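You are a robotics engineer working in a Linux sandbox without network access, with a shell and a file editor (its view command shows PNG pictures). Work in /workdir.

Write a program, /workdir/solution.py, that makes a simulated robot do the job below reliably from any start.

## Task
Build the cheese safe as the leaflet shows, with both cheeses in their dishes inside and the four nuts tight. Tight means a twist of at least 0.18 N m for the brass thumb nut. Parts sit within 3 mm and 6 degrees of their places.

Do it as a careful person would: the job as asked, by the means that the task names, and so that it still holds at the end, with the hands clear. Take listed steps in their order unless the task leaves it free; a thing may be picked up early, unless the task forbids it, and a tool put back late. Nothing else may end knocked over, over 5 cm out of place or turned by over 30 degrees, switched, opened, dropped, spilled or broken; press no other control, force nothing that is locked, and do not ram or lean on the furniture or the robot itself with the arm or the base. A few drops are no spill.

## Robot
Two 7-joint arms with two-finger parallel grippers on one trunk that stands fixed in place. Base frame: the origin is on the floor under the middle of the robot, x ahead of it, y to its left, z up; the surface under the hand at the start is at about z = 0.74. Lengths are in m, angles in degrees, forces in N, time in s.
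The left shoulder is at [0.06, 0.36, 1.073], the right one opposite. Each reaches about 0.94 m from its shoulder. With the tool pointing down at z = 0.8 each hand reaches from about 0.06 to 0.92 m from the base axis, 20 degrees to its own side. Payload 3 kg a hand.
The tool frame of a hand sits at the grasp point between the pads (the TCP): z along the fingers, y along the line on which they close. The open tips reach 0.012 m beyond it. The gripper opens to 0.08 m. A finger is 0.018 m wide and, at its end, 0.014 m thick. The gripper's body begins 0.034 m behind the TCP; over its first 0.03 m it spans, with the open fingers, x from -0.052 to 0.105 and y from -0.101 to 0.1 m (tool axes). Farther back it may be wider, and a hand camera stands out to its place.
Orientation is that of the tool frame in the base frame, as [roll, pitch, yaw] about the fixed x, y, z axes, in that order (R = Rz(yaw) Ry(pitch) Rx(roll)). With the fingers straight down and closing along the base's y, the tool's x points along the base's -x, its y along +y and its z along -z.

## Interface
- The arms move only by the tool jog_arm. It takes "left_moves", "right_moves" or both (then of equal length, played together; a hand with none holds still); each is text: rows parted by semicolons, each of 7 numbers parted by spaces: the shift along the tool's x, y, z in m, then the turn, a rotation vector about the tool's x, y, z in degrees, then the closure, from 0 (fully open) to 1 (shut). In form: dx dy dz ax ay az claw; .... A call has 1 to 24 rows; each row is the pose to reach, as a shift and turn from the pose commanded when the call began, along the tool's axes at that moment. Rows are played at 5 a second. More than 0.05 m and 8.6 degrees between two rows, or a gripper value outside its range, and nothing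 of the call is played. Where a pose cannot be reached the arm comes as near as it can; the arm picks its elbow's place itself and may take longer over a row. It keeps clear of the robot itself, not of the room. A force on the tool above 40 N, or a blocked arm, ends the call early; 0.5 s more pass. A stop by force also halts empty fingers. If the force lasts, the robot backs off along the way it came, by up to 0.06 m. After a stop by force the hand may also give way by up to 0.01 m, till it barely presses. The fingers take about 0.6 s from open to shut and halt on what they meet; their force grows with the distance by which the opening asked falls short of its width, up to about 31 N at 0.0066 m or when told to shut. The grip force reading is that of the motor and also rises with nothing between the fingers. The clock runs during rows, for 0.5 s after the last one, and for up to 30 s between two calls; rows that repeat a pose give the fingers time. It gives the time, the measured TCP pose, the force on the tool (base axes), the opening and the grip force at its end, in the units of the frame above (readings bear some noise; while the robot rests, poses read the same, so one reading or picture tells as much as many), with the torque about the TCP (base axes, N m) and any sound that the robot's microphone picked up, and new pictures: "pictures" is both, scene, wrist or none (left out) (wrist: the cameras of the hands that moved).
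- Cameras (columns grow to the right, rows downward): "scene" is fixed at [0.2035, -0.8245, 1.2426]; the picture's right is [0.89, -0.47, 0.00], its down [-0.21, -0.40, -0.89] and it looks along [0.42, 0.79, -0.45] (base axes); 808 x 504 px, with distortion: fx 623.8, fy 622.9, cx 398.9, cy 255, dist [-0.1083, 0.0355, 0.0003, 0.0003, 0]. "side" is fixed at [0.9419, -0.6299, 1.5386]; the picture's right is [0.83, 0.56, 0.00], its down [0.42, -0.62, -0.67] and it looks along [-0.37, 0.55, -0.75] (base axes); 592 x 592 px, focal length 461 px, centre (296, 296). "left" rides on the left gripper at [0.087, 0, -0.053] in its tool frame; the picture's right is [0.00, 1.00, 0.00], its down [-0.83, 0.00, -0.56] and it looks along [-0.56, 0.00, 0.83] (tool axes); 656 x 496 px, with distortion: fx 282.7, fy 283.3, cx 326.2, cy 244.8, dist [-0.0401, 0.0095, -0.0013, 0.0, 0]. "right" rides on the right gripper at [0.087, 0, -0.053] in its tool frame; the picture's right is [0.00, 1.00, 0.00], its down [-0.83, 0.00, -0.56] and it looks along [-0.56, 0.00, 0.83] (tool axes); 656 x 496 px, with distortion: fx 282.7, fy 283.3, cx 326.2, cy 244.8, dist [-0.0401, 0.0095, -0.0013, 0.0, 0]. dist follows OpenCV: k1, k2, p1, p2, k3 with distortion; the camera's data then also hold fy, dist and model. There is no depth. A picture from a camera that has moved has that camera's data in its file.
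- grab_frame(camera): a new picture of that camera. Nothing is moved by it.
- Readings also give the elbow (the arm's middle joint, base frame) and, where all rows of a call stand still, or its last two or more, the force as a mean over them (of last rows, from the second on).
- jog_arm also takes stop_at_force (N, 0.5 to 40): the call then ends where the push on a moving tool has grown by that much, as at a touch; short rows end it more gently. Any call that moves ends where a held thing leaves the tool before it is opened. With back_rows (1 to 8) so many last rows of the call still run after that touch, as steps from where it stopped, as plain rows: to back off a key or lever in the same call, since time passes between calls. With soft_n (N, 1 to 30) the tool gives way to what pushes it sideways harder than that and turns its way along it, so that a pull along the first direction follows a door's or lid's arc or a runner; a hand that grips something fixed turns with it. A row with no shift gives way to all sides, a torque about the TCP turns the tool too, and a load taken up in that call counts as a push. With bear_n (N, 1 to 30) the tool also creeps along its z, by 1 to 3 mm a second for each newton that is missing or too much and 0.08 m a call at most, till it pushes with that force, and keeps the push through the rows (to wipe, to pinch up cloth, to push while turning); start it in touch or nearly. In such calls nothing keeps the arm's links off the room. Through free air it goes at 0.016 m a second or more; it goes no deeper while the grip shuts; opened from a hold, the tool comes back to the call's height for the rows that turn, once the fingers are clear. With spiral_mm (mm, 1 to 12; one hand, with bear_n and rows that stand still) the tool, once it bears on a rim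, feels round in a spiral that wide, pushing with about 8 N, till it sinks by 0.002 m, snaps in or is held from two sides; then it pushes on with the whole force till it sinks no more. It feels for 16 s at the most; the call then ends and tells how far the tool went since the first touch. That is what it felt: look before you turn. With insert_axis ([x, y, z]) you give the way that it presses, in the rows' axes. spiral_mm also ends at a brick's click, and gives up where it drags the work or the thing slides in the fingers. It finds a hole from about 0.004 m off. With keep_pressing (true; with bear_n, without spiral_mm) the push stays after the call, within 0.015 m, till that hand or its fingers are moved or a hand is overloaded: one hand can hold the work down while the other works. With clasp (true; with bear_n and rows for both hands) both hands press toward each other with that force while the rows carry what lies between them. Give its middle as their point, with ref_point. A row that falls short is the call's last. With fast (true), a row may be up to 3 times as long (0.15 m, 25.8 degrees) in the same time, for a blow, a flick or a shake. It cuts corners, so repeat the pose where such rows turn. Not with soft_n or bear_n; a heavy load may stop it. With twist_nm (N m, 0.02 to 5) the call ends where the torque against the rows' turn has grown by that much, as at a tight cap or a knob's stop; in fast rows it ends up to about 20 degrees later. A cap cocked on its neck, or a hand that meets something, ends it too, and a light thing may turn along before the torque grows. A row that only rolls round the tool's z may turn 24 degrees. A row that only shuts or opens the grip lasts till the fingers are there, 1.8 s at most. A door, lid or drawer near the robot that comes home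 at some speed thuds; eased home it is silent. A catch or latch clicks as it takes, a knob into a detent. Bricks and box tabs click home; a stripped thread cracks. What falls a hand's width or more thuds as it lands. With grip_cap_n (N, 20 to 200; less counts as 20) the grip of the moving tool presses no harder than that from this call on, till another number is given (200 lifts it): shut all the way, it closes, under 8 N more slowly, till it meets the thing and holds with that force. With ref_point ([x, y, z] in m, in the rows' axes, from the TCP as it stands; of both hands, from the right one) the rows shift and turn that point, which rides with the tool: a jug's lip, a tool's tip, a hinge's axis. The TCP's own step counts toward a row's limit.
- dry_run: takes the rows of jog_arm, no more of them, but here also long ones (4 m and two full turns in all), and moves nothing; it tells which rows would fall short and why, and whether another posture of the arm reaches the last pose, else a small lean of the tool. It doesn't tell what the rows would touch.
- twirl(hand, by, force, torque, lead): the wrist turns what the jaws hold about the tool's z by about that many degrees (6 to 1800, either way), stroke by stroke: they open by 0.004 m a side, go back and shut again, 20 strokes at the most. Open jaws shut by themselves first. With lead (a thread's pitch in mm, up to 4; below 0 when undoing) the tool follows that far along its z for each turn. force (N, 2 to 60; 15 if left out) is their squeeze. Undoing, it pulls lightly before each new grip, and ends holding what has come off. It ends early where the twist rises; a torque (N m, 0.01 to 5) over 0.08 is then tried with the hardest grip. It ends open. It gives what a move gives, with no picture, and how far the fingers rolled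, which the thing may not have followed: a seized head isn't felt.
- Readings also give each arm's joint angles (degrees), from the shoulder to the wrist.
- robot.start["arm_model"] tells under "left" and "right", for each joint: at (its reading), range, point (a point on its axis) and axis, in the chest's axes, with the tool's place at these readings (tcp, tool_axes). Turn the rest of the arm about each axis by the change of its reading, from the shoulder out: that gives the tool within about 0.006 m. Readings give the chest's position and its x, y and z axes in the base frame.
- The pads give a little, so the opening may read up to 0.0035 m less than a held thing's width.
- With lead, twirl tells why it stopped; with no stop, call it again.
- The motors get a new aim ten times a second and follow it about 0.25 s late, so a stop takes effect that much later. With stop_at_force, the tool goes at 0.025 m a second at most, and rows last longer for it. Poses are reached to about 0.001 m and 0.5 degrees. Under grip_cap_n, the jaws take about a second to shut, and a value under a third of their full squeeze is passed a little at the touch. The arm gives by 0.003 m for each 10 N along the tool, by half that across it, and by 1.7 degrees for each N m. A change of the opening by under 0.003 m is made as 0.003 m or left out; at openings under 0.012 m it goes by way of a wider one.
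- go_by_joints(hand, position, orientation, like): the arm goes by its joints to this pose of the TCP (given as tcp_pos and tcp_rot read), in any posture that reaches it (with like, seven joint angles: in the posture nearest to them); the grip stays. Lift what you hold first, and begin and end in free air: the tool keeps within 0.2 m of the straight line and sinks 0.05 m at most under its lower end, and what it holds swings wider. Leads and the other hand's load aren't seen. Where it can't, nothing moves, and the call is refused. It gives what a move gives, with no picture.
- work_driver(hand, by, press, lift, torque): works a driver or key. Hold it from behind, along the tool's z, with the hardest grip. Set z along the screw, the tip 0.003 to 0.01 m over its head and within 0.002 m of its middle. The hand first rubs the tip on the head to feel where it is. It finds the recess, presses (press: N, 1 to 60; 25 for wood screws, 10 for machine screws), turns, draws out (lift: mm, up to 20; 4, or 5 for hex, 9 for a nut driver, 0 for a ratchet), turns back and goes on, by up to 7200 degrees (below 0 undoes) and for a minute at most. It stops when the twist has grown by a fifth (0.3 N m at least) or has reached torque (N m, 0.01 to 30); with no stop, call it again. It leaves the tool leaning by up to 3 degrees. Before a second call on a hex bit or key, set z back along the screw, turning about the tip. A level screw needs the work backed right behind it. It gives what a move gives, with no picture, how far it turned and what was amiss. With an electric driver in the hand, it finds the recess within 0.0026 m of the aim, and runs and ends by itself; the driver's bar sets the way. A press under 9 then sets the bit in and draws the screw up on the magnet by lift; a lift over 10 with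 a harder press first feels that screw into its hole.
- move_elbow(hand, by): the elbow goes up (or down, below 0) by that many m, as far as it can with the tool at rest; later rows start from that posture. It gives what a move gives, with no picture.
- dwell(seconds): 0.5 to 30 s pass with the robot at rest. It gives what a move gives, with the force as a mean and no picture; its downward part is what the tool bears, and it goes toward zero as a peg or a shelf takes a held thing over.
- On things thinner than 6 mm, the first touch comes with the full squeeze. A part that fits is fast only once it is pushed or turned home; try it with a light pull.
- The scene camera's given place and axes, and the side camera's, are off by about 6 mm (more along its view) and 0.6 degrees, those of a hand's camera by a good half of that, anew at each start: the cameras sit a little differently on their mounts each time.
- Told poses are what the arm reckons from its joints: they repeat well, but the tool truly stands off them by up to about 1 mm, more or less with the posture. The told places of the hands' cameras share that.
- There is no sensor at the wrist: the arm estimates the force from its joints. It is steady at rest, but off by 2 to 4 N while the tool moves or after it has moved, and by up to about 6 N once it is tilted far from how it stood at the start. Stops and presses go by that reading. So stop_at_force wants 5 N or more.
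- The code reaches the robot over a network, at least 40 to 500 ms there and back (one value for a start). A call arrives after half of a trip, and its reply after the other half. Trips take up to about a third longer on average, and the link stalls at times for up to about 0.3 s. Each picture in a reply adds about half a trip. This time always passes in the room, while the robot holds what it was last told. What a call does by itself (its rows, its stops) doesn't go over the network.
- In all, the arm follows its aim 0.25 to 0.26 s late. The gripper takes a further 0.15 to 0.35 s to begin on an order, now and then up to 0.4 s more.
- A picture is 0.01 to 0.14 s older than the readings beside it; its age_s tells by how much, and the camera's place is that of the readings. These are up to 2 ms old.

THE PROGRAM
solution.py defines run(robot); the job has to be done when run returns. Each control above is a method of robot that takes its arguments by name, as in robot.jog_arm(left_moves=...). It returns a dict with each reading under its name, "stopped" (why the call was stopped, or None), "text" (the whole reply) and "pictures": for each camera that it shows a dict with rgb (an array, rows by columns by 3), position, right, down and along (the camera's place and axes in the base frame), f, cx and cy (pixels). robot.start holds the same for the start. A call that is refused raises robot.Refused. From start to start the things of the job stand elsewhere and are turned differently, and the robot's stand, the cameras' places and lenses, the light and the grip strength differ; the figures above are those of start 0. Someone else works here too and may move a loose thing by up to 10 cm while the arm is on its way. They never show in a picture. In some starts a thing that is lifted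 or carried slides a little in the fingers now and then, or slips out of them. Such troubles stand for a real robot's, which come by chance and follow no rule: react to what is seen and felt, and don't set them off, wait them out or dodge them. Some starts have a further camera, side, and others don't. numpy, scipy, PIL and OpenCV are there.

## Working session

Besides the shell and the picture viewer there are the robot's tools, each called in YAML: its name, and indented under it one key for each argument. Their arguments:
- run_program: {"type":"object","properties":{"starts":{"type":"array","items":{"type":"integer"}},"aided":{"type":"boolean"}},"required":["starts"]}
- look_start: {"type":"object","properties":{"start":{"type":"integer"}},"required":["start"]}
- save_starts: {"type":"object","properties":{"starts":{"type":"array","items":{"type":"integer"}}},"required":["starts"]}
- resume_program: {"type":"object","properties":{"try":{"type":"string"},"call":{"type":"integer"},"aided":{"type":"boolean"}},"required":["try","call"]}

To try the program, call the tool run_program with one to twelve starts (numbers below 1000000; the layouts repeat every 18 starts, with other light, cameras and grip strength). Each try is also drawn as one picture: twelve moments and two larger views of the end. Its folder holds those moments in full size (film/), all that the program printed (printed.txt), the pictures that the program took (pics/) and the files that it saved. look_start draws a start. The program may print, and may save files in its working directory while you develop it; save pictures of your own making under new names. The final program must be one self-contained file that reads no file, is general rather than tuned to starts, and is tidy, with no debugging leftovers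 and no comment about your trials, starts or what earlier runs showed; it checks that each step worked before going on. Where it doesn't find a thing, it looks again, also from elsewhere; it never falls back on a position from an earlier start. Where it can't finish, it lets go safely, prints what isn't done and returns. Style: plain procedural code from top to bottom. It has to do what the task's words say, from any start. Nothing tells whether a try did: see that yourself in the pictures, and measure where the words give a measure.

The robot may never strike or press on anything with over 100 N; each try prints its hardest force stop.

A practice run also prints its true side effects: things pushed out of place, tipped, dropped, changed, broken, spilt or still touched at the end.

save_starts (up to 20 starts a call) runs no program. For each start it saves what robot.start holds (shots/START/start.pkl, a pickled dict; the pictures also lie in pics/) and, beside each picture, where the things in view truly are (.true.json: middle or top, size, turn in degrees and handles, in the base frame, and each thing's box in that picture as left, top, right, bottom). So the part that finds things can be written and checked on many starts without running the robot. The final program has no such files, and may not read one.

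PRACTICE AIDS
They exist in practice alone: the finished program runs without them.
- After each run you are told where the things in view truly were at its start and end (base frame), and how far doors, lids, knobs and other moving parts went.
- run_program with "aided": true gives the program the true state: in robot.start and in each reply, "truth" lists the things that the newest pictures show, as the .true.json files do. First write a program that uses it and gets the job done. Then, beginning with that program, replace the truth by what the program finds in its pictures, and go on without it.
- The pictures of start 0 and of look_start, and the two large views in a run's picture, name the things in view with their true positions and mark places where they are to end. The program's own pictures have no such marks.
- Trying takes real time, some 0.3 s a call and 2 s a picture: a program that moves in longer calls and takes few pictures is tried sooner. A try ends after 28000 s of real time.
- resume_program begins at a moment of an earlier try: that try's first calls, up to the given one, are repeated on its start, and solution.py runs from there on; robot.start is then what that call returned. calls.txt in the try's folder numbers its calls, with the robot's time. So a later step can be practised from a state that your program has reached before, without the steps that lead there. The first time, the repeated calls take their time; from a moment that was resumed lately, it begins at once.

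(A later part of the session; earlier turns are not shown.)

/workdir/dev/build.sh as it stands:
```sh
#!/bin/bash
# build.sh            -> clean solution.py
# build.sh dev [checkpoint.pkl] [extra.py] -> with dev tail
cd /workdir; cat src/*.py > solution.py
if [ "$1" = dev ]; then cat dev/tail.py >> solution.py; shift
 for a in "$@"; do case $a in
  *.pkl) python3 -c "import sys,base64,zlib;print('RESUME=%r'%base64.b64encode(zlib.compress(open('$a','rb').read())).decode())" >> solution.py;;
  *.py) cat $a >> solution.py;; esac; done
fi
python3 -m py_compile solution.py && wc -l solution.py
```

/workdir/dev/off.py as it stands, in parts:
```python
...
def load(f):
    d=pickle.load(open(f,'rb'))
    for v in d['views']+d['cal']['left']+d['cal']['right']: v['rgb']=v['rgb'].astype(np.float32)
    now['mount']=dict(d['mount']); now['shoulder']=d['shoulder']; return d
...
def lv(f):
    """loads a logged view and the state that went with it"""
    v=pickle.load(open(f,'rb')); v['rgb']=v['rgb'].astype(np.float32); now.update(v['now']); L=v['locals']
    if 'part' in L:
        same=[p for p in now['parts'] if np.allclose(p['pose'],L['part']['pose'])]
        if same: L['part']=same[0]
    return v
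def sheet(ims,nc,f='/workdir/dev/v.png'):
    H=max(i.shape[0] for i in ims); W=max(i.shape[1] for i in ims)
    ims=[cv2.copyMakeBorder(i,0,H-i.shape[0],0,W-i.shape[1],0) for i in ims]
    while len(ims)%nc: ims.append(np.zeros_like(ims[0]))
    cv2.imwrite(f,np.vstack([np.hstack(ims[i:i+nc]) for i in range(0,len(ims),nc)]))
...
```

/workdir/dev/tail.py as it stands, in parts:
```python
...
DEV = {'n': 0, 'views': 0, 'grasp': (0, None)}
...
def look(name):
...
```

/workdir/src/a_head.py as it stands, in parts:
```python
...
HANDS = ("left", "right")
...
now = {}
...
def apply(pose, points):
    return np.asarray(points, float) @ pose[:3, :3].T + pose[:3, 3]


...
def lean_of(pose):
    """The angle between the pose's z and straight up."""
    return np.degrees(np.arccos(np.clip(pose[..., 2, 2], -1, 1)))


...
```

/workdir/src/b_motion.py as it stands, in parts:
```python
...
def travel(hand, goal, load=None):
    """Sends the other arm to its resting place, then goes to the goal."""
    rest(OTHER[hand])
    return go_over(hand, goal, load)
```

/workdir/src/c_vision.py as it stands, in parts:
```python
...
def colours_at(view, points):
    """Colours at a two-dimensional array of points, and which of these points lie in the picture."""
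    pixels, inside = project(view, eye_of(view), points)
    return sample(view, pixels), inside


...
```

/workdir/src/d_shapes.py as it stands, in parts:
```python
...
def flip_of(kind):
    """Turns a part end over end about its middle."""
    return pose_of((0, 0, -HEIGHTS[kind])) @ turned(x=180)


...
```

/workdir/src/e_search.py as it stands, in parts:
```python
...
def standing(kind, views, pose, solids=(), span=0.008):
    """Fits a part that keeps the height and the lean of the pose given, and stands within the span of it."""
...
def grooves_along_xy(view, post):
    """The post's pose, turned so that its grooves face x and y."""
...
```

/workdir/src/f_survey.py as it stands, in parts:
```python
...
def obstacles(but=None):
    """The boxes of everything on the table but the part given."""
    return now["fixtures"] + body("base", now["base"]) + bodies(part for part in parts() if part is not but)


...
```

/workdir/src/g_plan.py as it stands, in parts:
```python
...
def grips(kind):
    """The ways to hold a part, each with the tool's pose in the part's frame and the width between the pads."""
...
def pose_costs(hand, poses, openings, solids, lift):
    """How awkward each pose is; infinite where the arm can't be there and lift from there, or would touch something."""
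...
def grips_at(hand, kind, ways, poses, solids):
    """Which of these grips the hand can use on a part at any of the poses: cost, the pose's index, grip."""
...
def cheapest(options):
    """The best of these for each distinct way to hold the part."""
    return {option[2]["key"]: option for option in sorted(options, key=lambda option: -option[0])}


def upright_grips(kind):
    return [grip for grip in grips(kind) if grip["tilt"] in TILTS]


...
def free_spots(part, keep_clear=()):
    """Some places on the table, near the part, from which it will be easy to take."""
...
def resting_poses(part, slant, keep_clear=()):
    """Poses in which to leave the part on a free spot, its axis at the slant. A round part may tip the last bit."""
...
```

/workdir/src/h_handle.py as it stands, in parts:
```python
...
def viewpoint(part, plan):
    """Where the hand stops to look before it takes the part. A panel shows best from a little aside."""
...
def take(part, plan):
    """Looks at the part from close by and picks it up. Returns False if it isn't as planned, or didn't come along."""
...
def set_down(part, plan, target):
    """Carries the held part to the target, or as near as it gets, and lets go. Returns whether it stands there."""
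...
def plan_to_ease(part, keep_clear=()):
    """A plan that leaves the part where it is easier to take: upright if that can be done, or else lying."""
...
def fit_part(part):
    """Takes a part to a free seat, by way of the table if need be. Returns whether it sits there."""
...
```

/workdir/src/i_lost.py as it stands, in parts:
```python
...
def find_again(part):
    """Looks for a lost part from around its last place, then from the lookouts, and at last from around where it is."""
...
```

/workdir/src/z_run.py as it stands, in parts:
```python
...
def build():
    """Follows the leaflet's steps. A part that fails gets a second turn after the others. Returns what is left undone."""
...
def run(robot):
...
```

run_program:
  starts: [301,303,120,122]
  aided: true

```text
start 301: the program ran to its end; ended at 616 s after 332 calls; force stops 0; side effects: none; picture: runs/023_start301/film.png
truly, at the start (base frame, m): cheese safe base middle [0.614, -0.046, 0.813], turned -82.0 degrees; corner post middle [0.466, 0.309, 0.802], turned -67.0 degrees; corner post middle [0.489, 0.256, 0.802], turned -67.0 degrees; corner post middle [0.512, 0.202, 0.802], turned 23.0 degrees; corner post middle [0.534, 0.149, 0.802], turned 113.0 degrees; gauze panel middle [0.657, 0.273, 0.798], turned -93.0 degrees; gauze panel middle [0.705, 0.271, 0.798], turned -93.0 degrees; gauze panel middle [0.753, 0.268, 0.798], turned -93.0 degrees; back board middle [0.801, 0.266, 0.798], turned -93.0 degrees; small cured cheese middle [0.425, -0.067, 0.759], turned 44.0 degrees; small cured cheese middle [0.435, -0.255, 0.759], turned -109.0 degrees; cheese safe roof middle [0.621, -0.283, 0.758], turned -87.0 degrees; brass thumb nut middle [0.46, -0.425,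 0.748], turned 92.0 degrees; brass thumb nut middle [0.387, -0.35, 0.748], turned -33.0 degrees; brass thumb nut middle [0.798, -0.158, 0.748], turned 16.0 degrees; brass thumb nut middle [0.783, 0.015, 0.748], turned -98.0 degrees
truly, at the end (base frame, m): cheese safe base middle [0.537, -0.047, 0.813], turned -83.0 degrees; corner post middle [0.629, -0.119, 0.812], turned 97.0 degrees; corner post middle [0.466, -0.139, 0.812], turned 7.0 degrees; corner post middle [0.445, 0.024, 0.812], turned -83.0 degrees; corner post middle [0.608, 0.045, 0.812], turned -173.0 degrees; gauze panel middle [0.547, -0.128, 0.814], turned -173.0 degrees; gauze panel middle [0.528, 0.034, 0.814], turned 7.0 degrees; gauze panel middle [0.455, -0.057, 0.814], turned -83.0 degrees; back board middle [0.619, -0.038, 0.814], turned -83.0 degrees; small cured cheese middle [0.541, -0.079, 0.783], turned 52.0 degrees; small cured cheese middle [0.531, -0.015, 0.783], turned -146.0 degrees; cheese safe roof middle [0.538, -0.048, 0.88], turned -83.0 degrees; brass thumb nut middle [0.466, -0.139, 0.886], turned 166.0 degrees; brass thumb nut middle [0.628, -0.118, 0.886], turned 21.0 degrees; brass thumb nut middle [0.608, 0.044, 0.886], turned 82.0 degrees; brass thumb nut middle [0.445, 0.024, 0.886], turned -136.0 degrees
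The cheese safe is built.
[28] ease cheese lean 0 -> 0 cost 1.9
[187] SLIP panel 1.2s [array([752.5, 268. , 866.7])]
[190] grasp failed panel
[190] find_again panel [752.9 268.  845. ]
[197]   -> True [757.3 267.8 798.1] lean 5 [([0.757, 0.267, 0.799], 6)]
[206]   in_hand panel err [-0.3  0.2  2.5] slid [ 0.1 -0.4 -0.6] tilt 1 fitted 0.8
END t=616 calls 332 views 69 cpu 43

start 303: the program ran to its end; ended at 566 s after 288 calls; force stops 0; side effects: none; picture: runs/023_start303/film.png
truly, at the start (base frame, m): cheese safe base middle [0.495, -0.011, 0.813], turned -104.0 degrees; corner post middle [0.569, 0.338, 0.802], turned -115.0 degrees; corner post middle [0.544, 0.285, 0.802], turned -115.0 degrees; corner post middle [0.52, 0.233, 0.802], turned -25.0 degrees; corner post middle [0.496, 0.18, 0.802], turned 65.0 degrees; gauze panel middle [0.692, 0.254, 0.798], turned -114.0 degrees; gauze panel middle [0.735, 0.234, 0.798], turned -114.0 degrees; gauze panel middle [0.779, 0.215, 0.798], turned -114.0 degrees; back board middle [0.823, 0.195, 0.798], turned -114.0 degrees; small cured cheese middle [0.699, 0.003, 0.759], turned 141.0 degrees; small cured cheese middle [0.433, -0.258, 0.759], turned -30.0 degrees; cheese safe roof middle [0.744, -0.303, 0.758], turned -88.0 degrees; brass thumb nut middle [0.617, -0.504, 0.748], turned -130.0 degrees; brass thumb nut middle [0.824, -0.443, 0.748], turned 29.0 degrees; brass thumb nut middle [0.861, 0.053, 0.748], turned 176.0 degrees; brass thumb nut middle [0.7, -0.071, 0.748], turned -165.0 degrees
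truly, at the end (base frame, m): cheese safe base middle [0.495, -0.011, 0.813], turned -104.0 degrees; corner post middle [0.555, -0.111, 0.812], turned 75.0 degrees; corner post middle [0.435, 0.088, 0.812], turned -105.0 degrees; corner post middle [0.396, -0.071, 0.812], turned -15.0 degrees; corner post middle [0.594, 0.048, 0.812], turned 166.0 degrees; gauze panel middle [0.476, -0.091, 0.814], turned -14.0 degrees; gauze panel middle [0.575, -0.032, 0.814], turned -104.0 degrees; gauze panel middle [0.515, 0.067, 0.814], turned -14.0 degrees; back board middle [0.416, 0.008, 0.814], turned -104.0 degrees; small cured cheese middle [0.504, 0.021, 0.783], turned 113.0 degrees; small cured cheese middle [0.487, -0.044, 0.783], turned -13.0 degrees; cheese safe roof middle [0.495, -0.012, 0.88], turned -104.0 degrees; brass thumb nut middle [0.396, -0.071, 0.886], turned -81.0 degrees; brass thumb nut middle [0.435, 0.088, 0.886], turned 53.0 degrees; brass thumb nut middle [0.595, 0.048, 0.886], turned 90.0 degrees; brass thumb nut middle [0.555, -0.111, 0.886], turned -126.0 degrees
The cheese safe is built.
[26] ease nut lean 0 None
[26] set_aside nut FAILED
END t=566 calls 288 views 61 cpu 38

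start 120: the program ran to its end; ended at 586 s after 299 calls; force stops 0; side effects: none; picture: runs/023_start120/film.png
truly, at the start (base frame, m): cheese safe base middle [0.587, 0.098, 0.813], turned -5.0 degrees; corner post middle [0.57, 0.434, 0.802], turned -87.0 degrees; corner post middle [0.573, 0.376, 0.802], turned -87.0 degrees; corner post middle [0.575, 0.318, 0.802], turned 3.0 degrees; corner post middle [0.578, 0.26, 0.802], turned 93.0 degrees; gauze panel middle [0.695, 0.345, 0.798], turned -73.0 degrees; gauze panel middle [0.74, 0.359, 0.798], turned -73.0 degrees; gauze panel middle [0.786, 0.373, 0.798], turned -73.0 degrees; back board middle [0.832, 0.387, 0.798], turned -73.0 degrees; small cured cheese middle [0.554, -0.173, 0.759], turned 90.0 degrees; small cured cheese middle [0.572, -0.34, 0.759], turned 51.0 degrees; cheese safe roof middle [0.765, -0.17, 0.758], turned -92.0 degrees; brass thumb nut middle [0.459, -0.113, 0.748], turned 123.0 degrees; brass thumb nut middle [0.455, -0.183, 0.748], turned 73.0 degrees; brass thumb nut middle [0.838, 0.132, 0.748], turned -66.0 degrees; brass thumb nut middle [0.58, -0.109, 0.748], turned -178.0 degrees
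truly, at the end (base frame, m): cheese safe base middle [0.53, 0.079, 0.813], turned -5.0 degrees; corner post middle [0.618, 0.155, 0.812], turned 176.0 degrees; corner post middle [0.454, 0.168, 0.812], turned -94.0 degrees; corner post middle [0.442, 0.004, 0.812], turned -4.0 degrees; corner post middle [0.606, -0.009, 0.812], turned 85.0 degrees; gauze panel middle [0.524, -0.001, 0.814], turned -4.0 degrees; gauze panel middle [0.612, 0.074, 0.814], turned -94.0 degrees; gauze panel middle [0.448, 0.086, 0.814], turned -94.0 degrees; back board middle [0.536, 0.162, 0.814], turned -5.0 degrees; small cured cheese middle [0.497, 0.082, 0.783], turned -155.0 degrees; small cured cheese middle [0.562, 0.076, 0.783], turned 76.0 degrees; cheese safe roof middle [0.53, 0.08, 0.88], turned -4.0 degrees; brass thumb nut middle [0.605, -0.009, 0.886], turned 133.0 degrees; brass thumb nut middle [0.454, 0.167, 0.886], turned 84.0 degrees; brass thumb nut middle [0.618, 0.155, 0.886], turned -130.0 degrees; brass thumb nut middle [0.441, 0.004, 0.886], turned -161.0 degrees
The cheese safe is built.
[121]   in_hand post err [-0.9  0.4  1.3] slid [-0.3 -0.3  3.4] tilt 0 fitted 0.2
[155]   in_hand board err [-0.3 -0.8  1.5] slid [-3.9  0.7 -0.3] tilt 1 fitted 0.4
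END t=586 calls 299 views 63 cpu 40

start 122: the program ran to its end; ended at 797 s after 368 calls; force stops 0; side effects: none; picture: runs/023_start122/film.png
truly, at the start (base frame, m): cheese safe base middle [0.682, -0.042, 0.813], turned -6.0 degrees; corner post middle [0.433, 0.31, 0.802], turned -78.0 degrees; corner post middle [0.445, 0.254, 0.802], turned -78.0 degrees; corner post middle [0.457, 0.197, 0.802], turned 12.0 degrees; corner post middle [0.47, 0.14, 0.802], turned 102.0 degrees; gauze panel middle [0.603, 0.304, 0.798], turned -101.0 degrees; gauze panel middle [0.65, 0.295, 0.798], turned -101.0 degrees; gauze panel middle [0.697, 0.286, 0.798], turned -101.0 degrees; back board middle [0.744, 0.276, 0.798], turned -101.0 degrees; small cured cheese middle [0.302, -0.236, 0.759], turned 129.0 degrees; small cured cheese middle [0.403, -0.1, 0.759], turned -15.0 degrees; cheese safe roof middle [0.683, -0.272, 0.758], turned -89.0 degrees; brass thumb nut middle [0.526, -0.533, 0.748], turned -129.0 degrees; brass thumb nut middle [0.445, -0.252, 0.748], turned 9.0 degrees; brass thumb nut middle [0.821, 0.252, 0.748], turned -120.0 degrees; brass thumb nut middle [0.518, -0.005, 0.748], turned 12.0 degrees
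truly, at the end (base frame, m): cheese safe base middle [0.584, -0.022, 0.813], turned -6.0 degrees; corner post middle [0.656, -0.113, 0.812], turned 84.0 degrees; corner post middle [0.512, 0.068, 0.812], turned -96.0 degrees; corner post middle [0.493, -0.095, 0.812], turned -6.0 degrees; corner post middle [0.675, 0.05, 0.812], turned 174.0 degrees; gauze panel middle [0.574, -0.104, 0.814], turned -7.0 degrees; gauze panel middle [0.666, -0.032, 0.814], turned -96.0 degrees; gauze panel middle [0.502, -0.014, 0.814], turned -96.0 degrees; back board middle [0.593, 0.059, 0.814], turned -6.0 degrees; small cured cheese middle [0.616, -0.026, 0.783], turned 47.0 degrees; small cured cheese middle [0.552, -0.018, 0.783], turned 8.0 degrees; cheese safe roof middle [0.585, -0.023, 0.88], turned 174.0 degrees; brass thumb nut middle [0.656, -0.113, 0.886], turned -75.0 degrees; brass thumb nut middle [0.493, -0.095, 0.886], turned 0.0 degrees; brass thumb nut middle [0.511, 0.068, 0.886], turned 174.0 degrees; brass thumb nut middle [0.674, 0.05, 0.886], turned -28.0 degrees
The cheese safe is built.
[26] ease nut lean 0 -> 0 cost 4.1
[29] find_again nut [519.2  -4.6 756. ]
[36]   -> True [446.2  31.1 747.5] lean 2 [([0.445, 0.031, 0.748], 0)]
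[36] ease nut lean 2 -> 0 cost 4.6
[267] SLIP nut 4.5s [array([ 446. , -252.2,  991.4])]
[270] find_again nut [ 446.1 -252.1  992.4]
[277]   -> True [ 472.1 -183.2  747.8] lean 1 [([0.471, -0.183, 0.748], 0)]
[284] SLIP nut 1.7s [array([ 471.3, -183.6,  785.3])]
[287] grasp failed nut
[287] find_again nut [ 471.5 -183.3  755.8]
[294]   -> True [ 472.2 -181.   747.1] lean 2 [([0.471, -0.181, 0.748], 0)]
[320]   insert nut False [ 0.3 -0.   7. ] [-0.5 -0.1 -1.2]
[341]   insert nut False [-0.1  0.2  7.5] [-0.9  0.5 -0.9]
END t=797 calls 368 views 79 cpu 50
```

```bash
cd /workdir && cat > dev/mkdrop.py <<'EOF'
# mkdrop.py runs/021_startS/dropNNN_kind.pkl [extra code] -> builds a solution that resumes there with the part lost
import sys,pickle,glob,os,subprocess,numpy as np
f=sys.argv[1]; d=pickle.load(open(f,'rb')); D=os.path.dirname(f); n=os.path.basename(f)[4:7]
cp=pickle.load(open(D+'/cp%s.pkl'%n,'rb'))
homes=[v for v in (pickle.load(open(g,'rb')) for g in sorted(glob.glob(D+'/v0[34]*.pkl'))) if v['now']['parts']][0]['now']['parts']
p=d['part']; p['lost']=True; cp['parts'].append(p)
for k in set(h['kind'] for h in homes):
    hs=[h['pose'] for h in homes if h['kind']==k]; ps=[q for q in cp['parts'] if q['kind']==k]
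    for q in sorted(ps,key=lambda q:min(np.linalg.norm(q['pose']-h) for h in hs)):
        i=int(np.argmin([np.linalg.norm((q['pose']-h)[:2,3]) for h in hs])); q['home']=hs.pop(i)
pickle.dump(cp,open('/tmp/cp.pkl','wb'))
open('/tmp/ex.py','w').write('''
def resumed(robot):
    DEV['show'] = 30; part = now['parts'][-1]
    %s
    print(fit_part(part))
''' % (sys.argv[2] if sys.argv[2:] else 'pass'))
subprocess.run(['dev/build.sh','dev','/tmp/cp.pkl','/tmp/ex.py'])
print(D, [l for l in open(D+'/calls.txt') if 'jog' in l and int(l.split()[0].strip('.:'))<=int(n)][-1][:40])
EOF
head -3 runs/021_start214/calls.txt | cut -c1-100; python3 dev/mkdrop.py runs/021_start214/drop188_post.pkl
```

```text
1 1.2 s jog_arm
2 3.9 s jog_arm
3 6.8 s jog_arm
2023 solution.py
runs/021_start214 187 420.4 s jog_arm
```

resume_program:
  try: "021_start214"
  call: 187
  aided: true

```text
start 214: the program ran to its end; ended at 609 s after 73 calls; force stops 2, the hardest at 40 N; side effects: none; picture: runs/024_start214/film.png
truly, at the start (base frame, m): cheese safe base middle [0.44, -0.086, 0.813], turned 4.0 degrees; corner post middle [0.481, 0.314, 0.802], turned -122.0 degrees; corner post middle [0.451, 0.265, 0.802], turned -122.0 degrees; corner post middle [0.42, 0.215, 0.802], turned -32.0 degrees; corner post middle [0.389, 0.166, 0.802], turned 58.0 degrees; gauze panel middle [0.629, 0.103, 0.798], turned -61.0 degrees; gauze panel middle [0.671, 0.126, 0.798], turned -61.0 degrees; gauze panel middle [0.714, 0.149, 0.798], turned -61.0 degrees; back board middle [0.756, 0.172, 0.798], turned -61.0 degrees; small cured cheese middle [0.441, -0.513, 0.759], turned -139.0 degrees; small cured cheese middle [0.487, -0.404, 0.759], turned -53.0 degrees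; cheese safe roof middle [0.714, -0.316, 0.758], turned -88.0 degrees; brass thumb nut middle [0.535, -0.25, 0.748], turned -60.0 degrees; brass thumb nut middle [0.621, -0.483, 0.748], turned 91.0 degrees; brass thumb nut middle [0.583, -0.097, 0.748], turned -93.0 degrees; brass thumb nut middle [0.805, -0.047, 0.748], turned 102.0 degrees
truly, at the end (base frame, m): cheese safe base middle [0.44, -0.086, 0.813], turned 4.0 degrees; corner post middle [0.481, 0.314, 0.802], turned -122.0 degrees; corner post middle [0.517, 0.002, 0.812], turned -176.0 degrees; corner post middle [0.353, -0.01, 0.812], turned -86.0 degrees; corner post middle [0.528, -0.162, 0.812], turned 94.0 degrees; gauze panel middle [0.629, 0.103, 0.798], turned -61.0 degrees; gauze panel middle [0.671, 0.126, 0.798], turned -61.0 degrees; gauze panel middle [0.714, 0.149, 0.798], turned -61.0 degrees; back board middle [0.756, 0.172, 0.798], turned -61.0 degrees; small cured cheese middle [0.488, -0.404, 0.759], turned -125.0 degrees; small cured cheese middle [0.488, -0.404, 0.797], turned -55.0 degrees; cheese safe roof middle [0.714, -0.316, 0.758], turned -88.0 degrees; brass thumb nut middle [0.535, -0.25, 0.748], turned -60.0 degrees; brass thumb nut middle [0.621, -0.483, 0.748], turned 91.0 degrees; brass thumb nut middle [0.705, -0.182, 0.748], turned -113.0 degrees; brass thumb nut middle [0.805, -0.047, 0.748], turned 102.0 degrees
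True
[188] find_again post [ 439.2  132.  1024.4]
[202]   -> True [502.5  61.2 750.3] lean 90 [([0.503, 0.061, 0.752], 90)]
[202] ease post lean 90 -> 90 cost 5.4
[220] find_again post [ 710.2 -151.1  751.4]
[227]   -> True [ 680.8 -111.   751.2] lean 90 [([0.681, -0.11, 0.752], 90)]
[227] ease post lean 90 -> 0 cost 9.8
END t=608 calls 261 views 16 cpu 15
```

```bash
cd /workdir && cut -c1-190 runs/024_start214/log.txt | grep -v "fit find_safe\|CHECK" | head -40; grep -c . runs/024_start214/calls.txt; grep -i "stop" runs/021_start214/log.txt | cut -c1-150 | head
```

```text
[188] EVENT find_again post [ 439.2  132.  1024.4]
[195]   best_fit 0.16
[195]   best_fit 0.73
[202]   best_fit 0.89
[202] EVENT   -> True [502.5  61.2 750.3] lean 90 [([0.503, 0.061, 0.752], 90)]
[202] EVENT ease post lean 90 -> 90 cost 5.4
[202]   plan post right 90 -90 (90, 53) 5.4 tool tilt 0 -> 0 target [ 709.3 -150.5  752. ] lean 90
[207]    fit standing/<lambda> share 0.61 d [-0.5 -0.6  0. ] rot [ 0.   0.  -0.6] at [547.6  39.1 750.2]
[212] set_down post
[214]    fit <genexpr>/<lambda> share 0.84 d [ 0.4  0.1 -0.3] rot [-0.  -0.2 -0.1] at [658.6 -78.9 887.4]
[214]    fit <genexpr>/<lambda> share 0.84 d [ 0.4  0.1 -0.3] rot [-0.  -0.2 -0.1] at [658.6 -78.9 887.4]
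[214]   in_hand post err [0.5 0.6 0.6] slid [-0.1 -0.7 -0.7] tilt 90 fitted 89.9
[220]   set_down False [ 0.8 -1.1 28.9]
[220] EVENT find_again post [ 710.2 -151.1  751.4]
[227]   best_fit 0.94
[227] EVENT   -> True [ 680.8 -111.   751.2] lean 90 [([0.681, -0.11, 0.752], 90)]
[227] EVENT ease post lean 90 -> 0 cost 9.8
[227]   plan post right 270 55 (270, 12) 9.8 tool tilt 35 -> 55 target [ 720. -510.  840.] lean 0
[230]    fit standing/<lambda> share 0.86 d [ 0.3 -0.1  0. ] rot [ 0.   0.  -0.1] at [ 710.5 -151.5  751. ]
[235] set_down post
[238]    fit <genexpr>/<lambda> share 0.83 d [ 0.2  0.  -0.1] rot [-0.  -0.5  0.1] at [ 715.7 -514.   963.5]
[238]    fit <genexpr>/<lambda> share 0.83 d [ 0.7  0.  -0.8] rot [-0.   0.   0.1] at [ 716.1 -513.7  963.7]
[238]   in_hand post err [0.3 0.6 0.4] slid [-0.4 -0.5 -0.1] tilt 0 fitted 0.5
[245]   set_down True [-0.1  0.2 28.8]
[245]   plan post right 270 0 (270, 0) 2.3 tool tilt 0 -> 0 target [516.    2.5 861.5] lean 0
[247]    fit standing/<lambda> share 0.90 d [ 0.2 -0.1  0. ] rot [ 0.  0. -2.] at [ 719.2 -511.1  840. ]
[254]    fit <genexpr>/<lambda> share 0.88 d [-0.6  0.2  0.7] rot [-0.4 -0.   0.1] at [ 440.2 -105.5 1005.6]
[254]    fit <genexpr>/<lambda> share 0.88 d [ 0.2  0.2 -0.1] rot [-0.4  0.   0.1] at [ 440.2 -105.4 1005.4]
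[254]   in_hand post err [-0.3 -0.2  0.4] slid [-0.3  0.6  0.3] tilt 0 fitted 0.2
[257]   insert post True [ 0.1 -0.1 -0. ] [-1.9  0.9  0.3]
[261]    fit sits/post_outline share 0.75 d [-0.7 -0.4 -0.6] rot [ 0.   0.  -0.3] at [517.1   2.2 860.3]
[261]   true seat err post [0.5 0.8 0. ] yaw 0 tilt 0 base err [-0.   0.5]
260
[76] jog_arm stop: stopped in row 2 (right hand): the force on the tool changed by as muc {}
[81] EVENT jog_arm STOPPED stopped in row 5 (right hand): the force on the tool passed its limit at 40 N (the readings are from after the stop); the c
[86] EVENT jog_arm STOPPED stopped in row 5 (right hand): the force on the tool passed its limit at 40 N (the readings are from after the stop); the c
[104] jog_arm stop: stopped in row 2 (right hand): the force on the tool changed by as muc {}
[110] jog_arm stop: stopped in row 3 (right hand): the force on the tool changed by as muc {}
[116] jog_arm stop: stopped in row 2 (right hand): the force on the tool changed by as muc {}
[121] jog_arm stop: stopped in row 4 (right hand): the force on the tool changed by as muc {}
```

View /workdir/runs/024_start214/film.png

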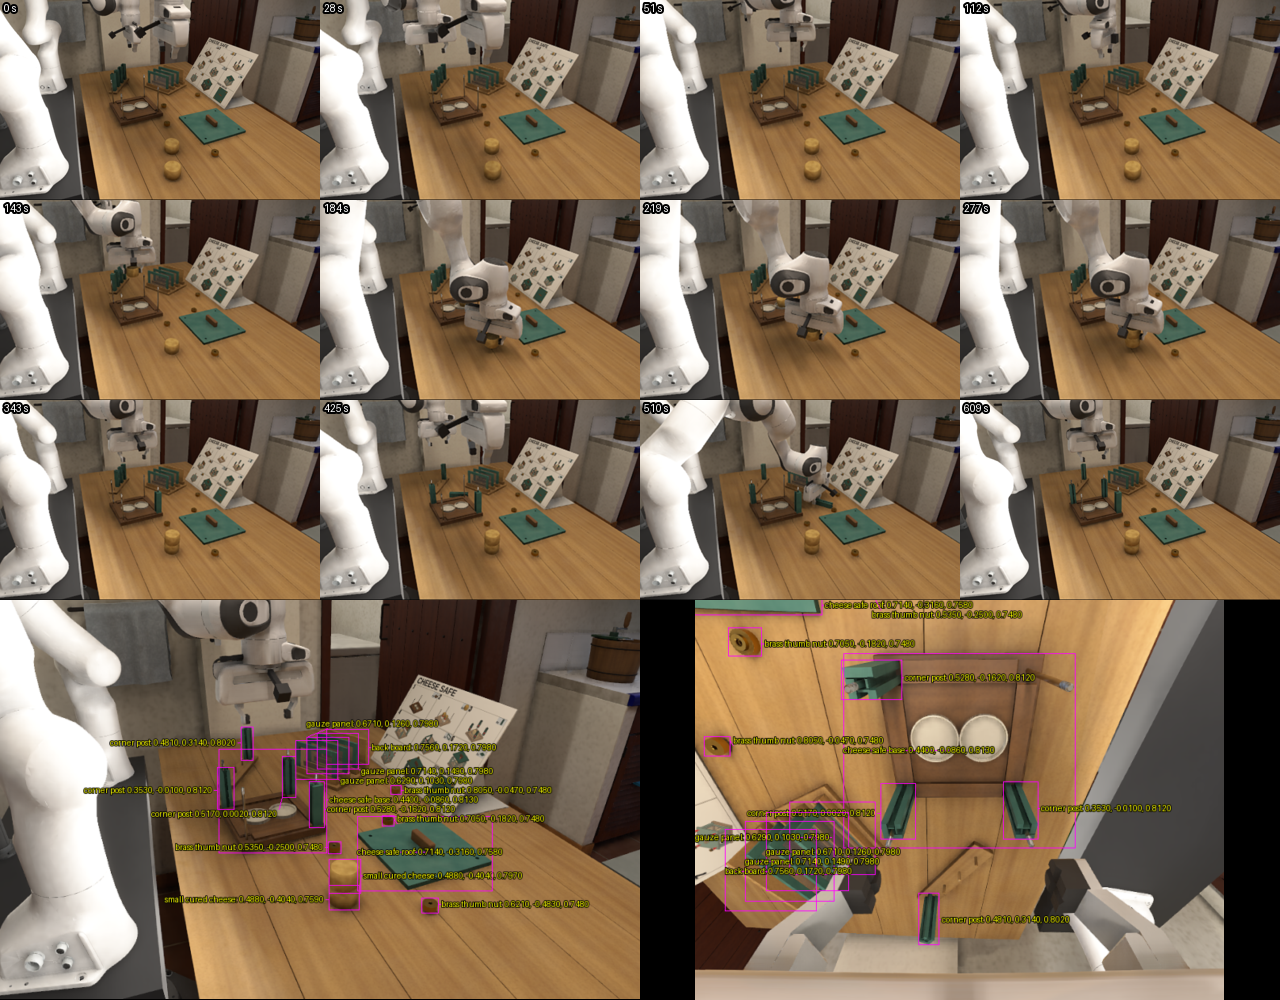

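```bash
cd /workdir && cat > /tmp/ex.py <<'EOF'
def resumed(robot):
    part = now['parts'][-1]; find_again(part); part['pose'] = part['pose'] @ flip_of('post')
    for _ in range(3):
        plan = plan_to_ease(part)
        take(part, plan) and set_down(part, plan, plan['target'])
        if not part['lost']: break
        find_again(part)
    for yaw in (0, 90, 180, 270):
        for grip in upright_grips('post'):
            if grip['tilt'] == 0 and grip['yaw'] == yaw:
                plan = dict(plan, grip=grip, pick=grip['pose']); now['opening'][plan['hand']] = grip['opening']; kind = 'post'
                if np.isfinite(pose_costs(plan['hand'], part['pose'] @ grip['pose'], 0.04, obstacles(part), 0.05)[0]):
                    travel(plan['hand'], viewpoint(part, plan)); look(plan['hand'])
EOF
dev/build.sh dev runs/024_start214/cp220.pkl /tmp/ex.py; sed -n 218,221p runs/024_start214/calls.txt
```

```text
2031 solution.py
218 511.9 s jog_arm
219 513.4 s jog_arm
220 517.5 s jog_arm
221 517.9 s grab_frame
```

resume_program:
  try: "024_start214"
  call: 219

```text
start 214: the program ran to its end; ended at 687 s after 77 calls; force stops 0; side effects: none; picture: runs/025_start214/film.png
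truly, at the start (base frame, m): cheese safe base middle [0.44, -0.086, 0.813], turned 4.0 degrees; corner post middle [0.481, 0.314, 0.802], turned -122.0 degrees; corner post middle [0.451, 0.265, 0.802], turned -122.0 degrees; corner post middle [0.42, 0.215, 0.802], turned -32.0 degrees; corner post middle [0.389, 0.166, 0.802], turned 58.0 degrees; gauze panel middle [0.629, 0.103, 0.798], turned -61.0 degrees; gauze panel middle [0.671, 0.126, 0.798], turned -61.0 degrees; gauze panel middle [0.714, 0.149, 0.798], turned -61.0 degrees; back board middle [0.756, 0.172, 0.798], turned -61.0 degrees; small cured cheese middle [0.441, -0.513, 0.759], turned -139.0 degrees; small cured cheese middle [0.487, -0.404, 0.759], turned -53.0 degrees; cheese safe roof middle [0.714, -0.316, 0.758], turned -88.0 degrees; brass thumb nut middle [0.535, -0.25, 0.748], turned -60.0 degrees; brass thumb nut middle [0.621, -0.483, 0.748], turned 91.0 degrees; brass thumb nut middle [0.583, -0.097, 0.748], turned -93.0 degrees; brass thumb nut middle [0.805, -0.047, 0.748], turned 102.0 degrees
truly, at the end (base frame, m): cheese safe base middle [0.44, -0.086, 0.813], turned 4.0 degrees; corner post middle [0.481, 0.314, 0.802], turned -122.0 degrees; corner post middle [0.719, -0.571, 0.752], turned -55.0 degrees; corner post middle [0.353, -0.01, 0.812], turned -86.0 degrees; corner post middle [0.528, -0.162, 0.812], turned 94.0 degrees; gauze panel middle [0.629, 0.103, 0.798], turned -61.0 degrees; gauze panel middle [0.671, 0.126, 0.798], turned -61.0 degrees; gauze panel middle [0.714, 0.149, 0.798], turned -61.0 degrees; back board middle [0.756, 0.172, 0.798], turned -61.0 degrees; small cured cheese middle [0.488, -0.404, 0.759], turned -125.0 degrees; small cured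 cheese middle [0.488, -0.404, 0.797], turned -55.0 degrees; cheese safe roof middle [0.714, -0.316, 0.758], turned -88.0 degrees; brass thumb nut middle [0.535, -0.25, 0.748], turned -60.0 degrees; brass thumb nut middle [0.621, -0.483, 0.748], turned 91.0 degrees; brass thumb nut middle [0.705, -0.182, 0.748], turned -113.0 degrees; brass thumb nut middle [0.805, -0.047, 0.748], turned 102.0 degrees
[220] find_again post [ 710.2 -151.1  751.4]
[227]   -> True [ 681.1 -111.2  751.1] lean 90 []
[227] ease post lean 90 -> 90 cost 4.8
[242] find_again post [ 760.9 -480.8  751.2]
[251]   -> True [ 720.  -510.4  751. ] lean 90 []
[251] ease post lean 90 -> 90 cost 4.8
[267] find_again post [ 781.1 -481.3  751.2]
[274]   -> True [ 739.7 -510.4  752.2] lean 90 []
[274] ease post lean 90 -> 90 cost 5.6
[290] find_again post [ 760.1 -541.9  751.2]
[297]   -> True [ 718.9 -571.2  751. ] lean 90 []
END t=686 calls 297 views 18 cpu 2
```

```bash
cd /workdir && cat > /tmp/v.py <<'EOF'
exec(open('/workdir/dev/off.py').read())
ims=[]
for f in sys.argv[1:]:
    v=lv(f); L=v['locals']
    if v['caller'] not in('take','resumed') or lean_of(L['part']['pose'])>30: continue
    p,s=standing('post',[v],L['part']['pose'],obstacles(L['part'])); p=grooves_along_xy(v,p)
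    g=np.stack(np.meshgrid(np.arange(-16,16,.125),np.arange(-16,16,.125),[0]),-1)[:,:,0]/1000
    im=colours_at(v,apply(p,g))[0]; im=np.clip(im/np.percentile(im,90)*220,0,255).astype(np.uint8)[:,:,::-1].copy()
    for k in (-12,-6,-4,4,6,12): cv2.line(im,(0,int((k+16)*8)),(6,int((k+16)*8)),(0,0,255),1); cv2.line(im,(250,int((k+16)*8)),(256,int((k+16)*8)),(0,0,255),1)
    ims.append(im)
sheet(ims[:24],5)
EOF
python3 /tmp/v.py runs/024_start214/v247.pkl runs/025_start214/v*.pkl
```

```text
(no output)
```

View /workdir/dev/v.png

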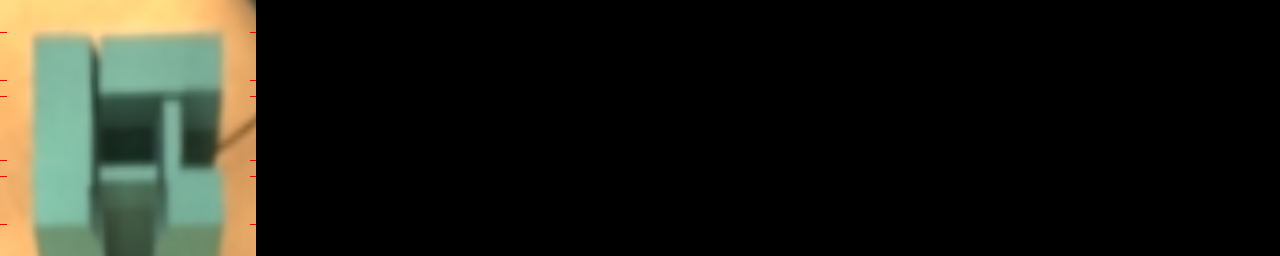

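```bash
cd /workdir && cat > /tmp/d.py <<'EOF'
exec(open('/workdir/dev/off.py').read())
np.set_printoptions(precision=2)
now.update(pickle.load(open('runs/025_start214/cp267.pkl','rb'))); part=now['parts'][-1]; now['tried']=[]
print(part['pose'], free_spots(part))
T=resting_poses(part,0)
for hand in HANDS:
    P=cheapest(grips_at(hand,'post',grips('post'),[part['pose']],obstacles(part)))
    print(hand,'picks',sorted((k,o[2]['tilt'],round(o[0],1)) for k,o in P.items()))
    Q=cheapest(grips_at(hand,'post',grips('post'),T,obstacles(part)))
    print(hand,'puts',sorted((k,o[2]['tilt'],round(o[0],1)) for k,o in Q.items() if k[0]==0))
EOF
python3 /tmp/d.py
```

```text
[[ 0.58  0.    0.82  0.78]
 [-0.82  0.    0.58 -0.48]
 [ 0.   -1.    0.    0.75]
 [ 0.    0.    0.    1.  ]] [array([ 0.74, -0.51,  0.74]), array([ 0.72, -0.57,  0.74]), array([ 0.66, -0.59,  0.74]), array([ 0.6 , -0.59,  0.74]), array([ 0.72, -0.63,  0.74])]
left picks []
left puts []
right picks [((90, 14), 65, np.float64(4.5)), ((90, 15), 65, np.float64(3.9)), ((90, 16), 65, np.float64(3.9)), ((90, 17), 78, np.float64(3.3)), ((90, 18), 78, np.float64(3.3)), ((90, 19), 78, np.float64(3.3)), ((90, 20), 90, np.float64(2.5)), ((90, 21), 90, np.float64(2.5)), ((90, 22), 90, np.float64(2.5)), ((90, 23), 102, np.float64(3.3)), ((90, 24), 102, np.float64(3.3)), ((90, 25), 102, np.float64(3.3)), ((90, 26), 115, np.float64(4.0)), ((90, 27), 115, np.float64(4.0)), ((90, 28), 115, np.float64(4.0))]
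right puts [((0, 0), 0, np.float64(0.0)), ((0, 1), 12, np.float64(1.1)), ((0, 2), -12, np.float64(1.1)), ((0, 3), 21, np.float64(1.6)), ((0, 4), -21, np.float64(1.6)), ((0, 5), 28, np.float64(1.9)), ((0, 6), -28, np.float64(1.9)), ((0, 7), 35, np.float64(2.3)), ((0, 8), -35, np.float64(2.3)), ((0, 9), 42, np.float64(2.6)), ((0, 10), -42, np.float64(2.6)), ((0, 11), 45, np.float64(3.8)), ((0, 12), 55, np.float64(4.3)), ((0, 39), -45, np.float64(3.8)), ((0, 40), -45, np.float64(3.8)), ((0, 41), -45, np.float64(5.2)), ((0, 42), -55, np.float64(4.3)), ((0, 43), -55, np.float64(4.3))]
```

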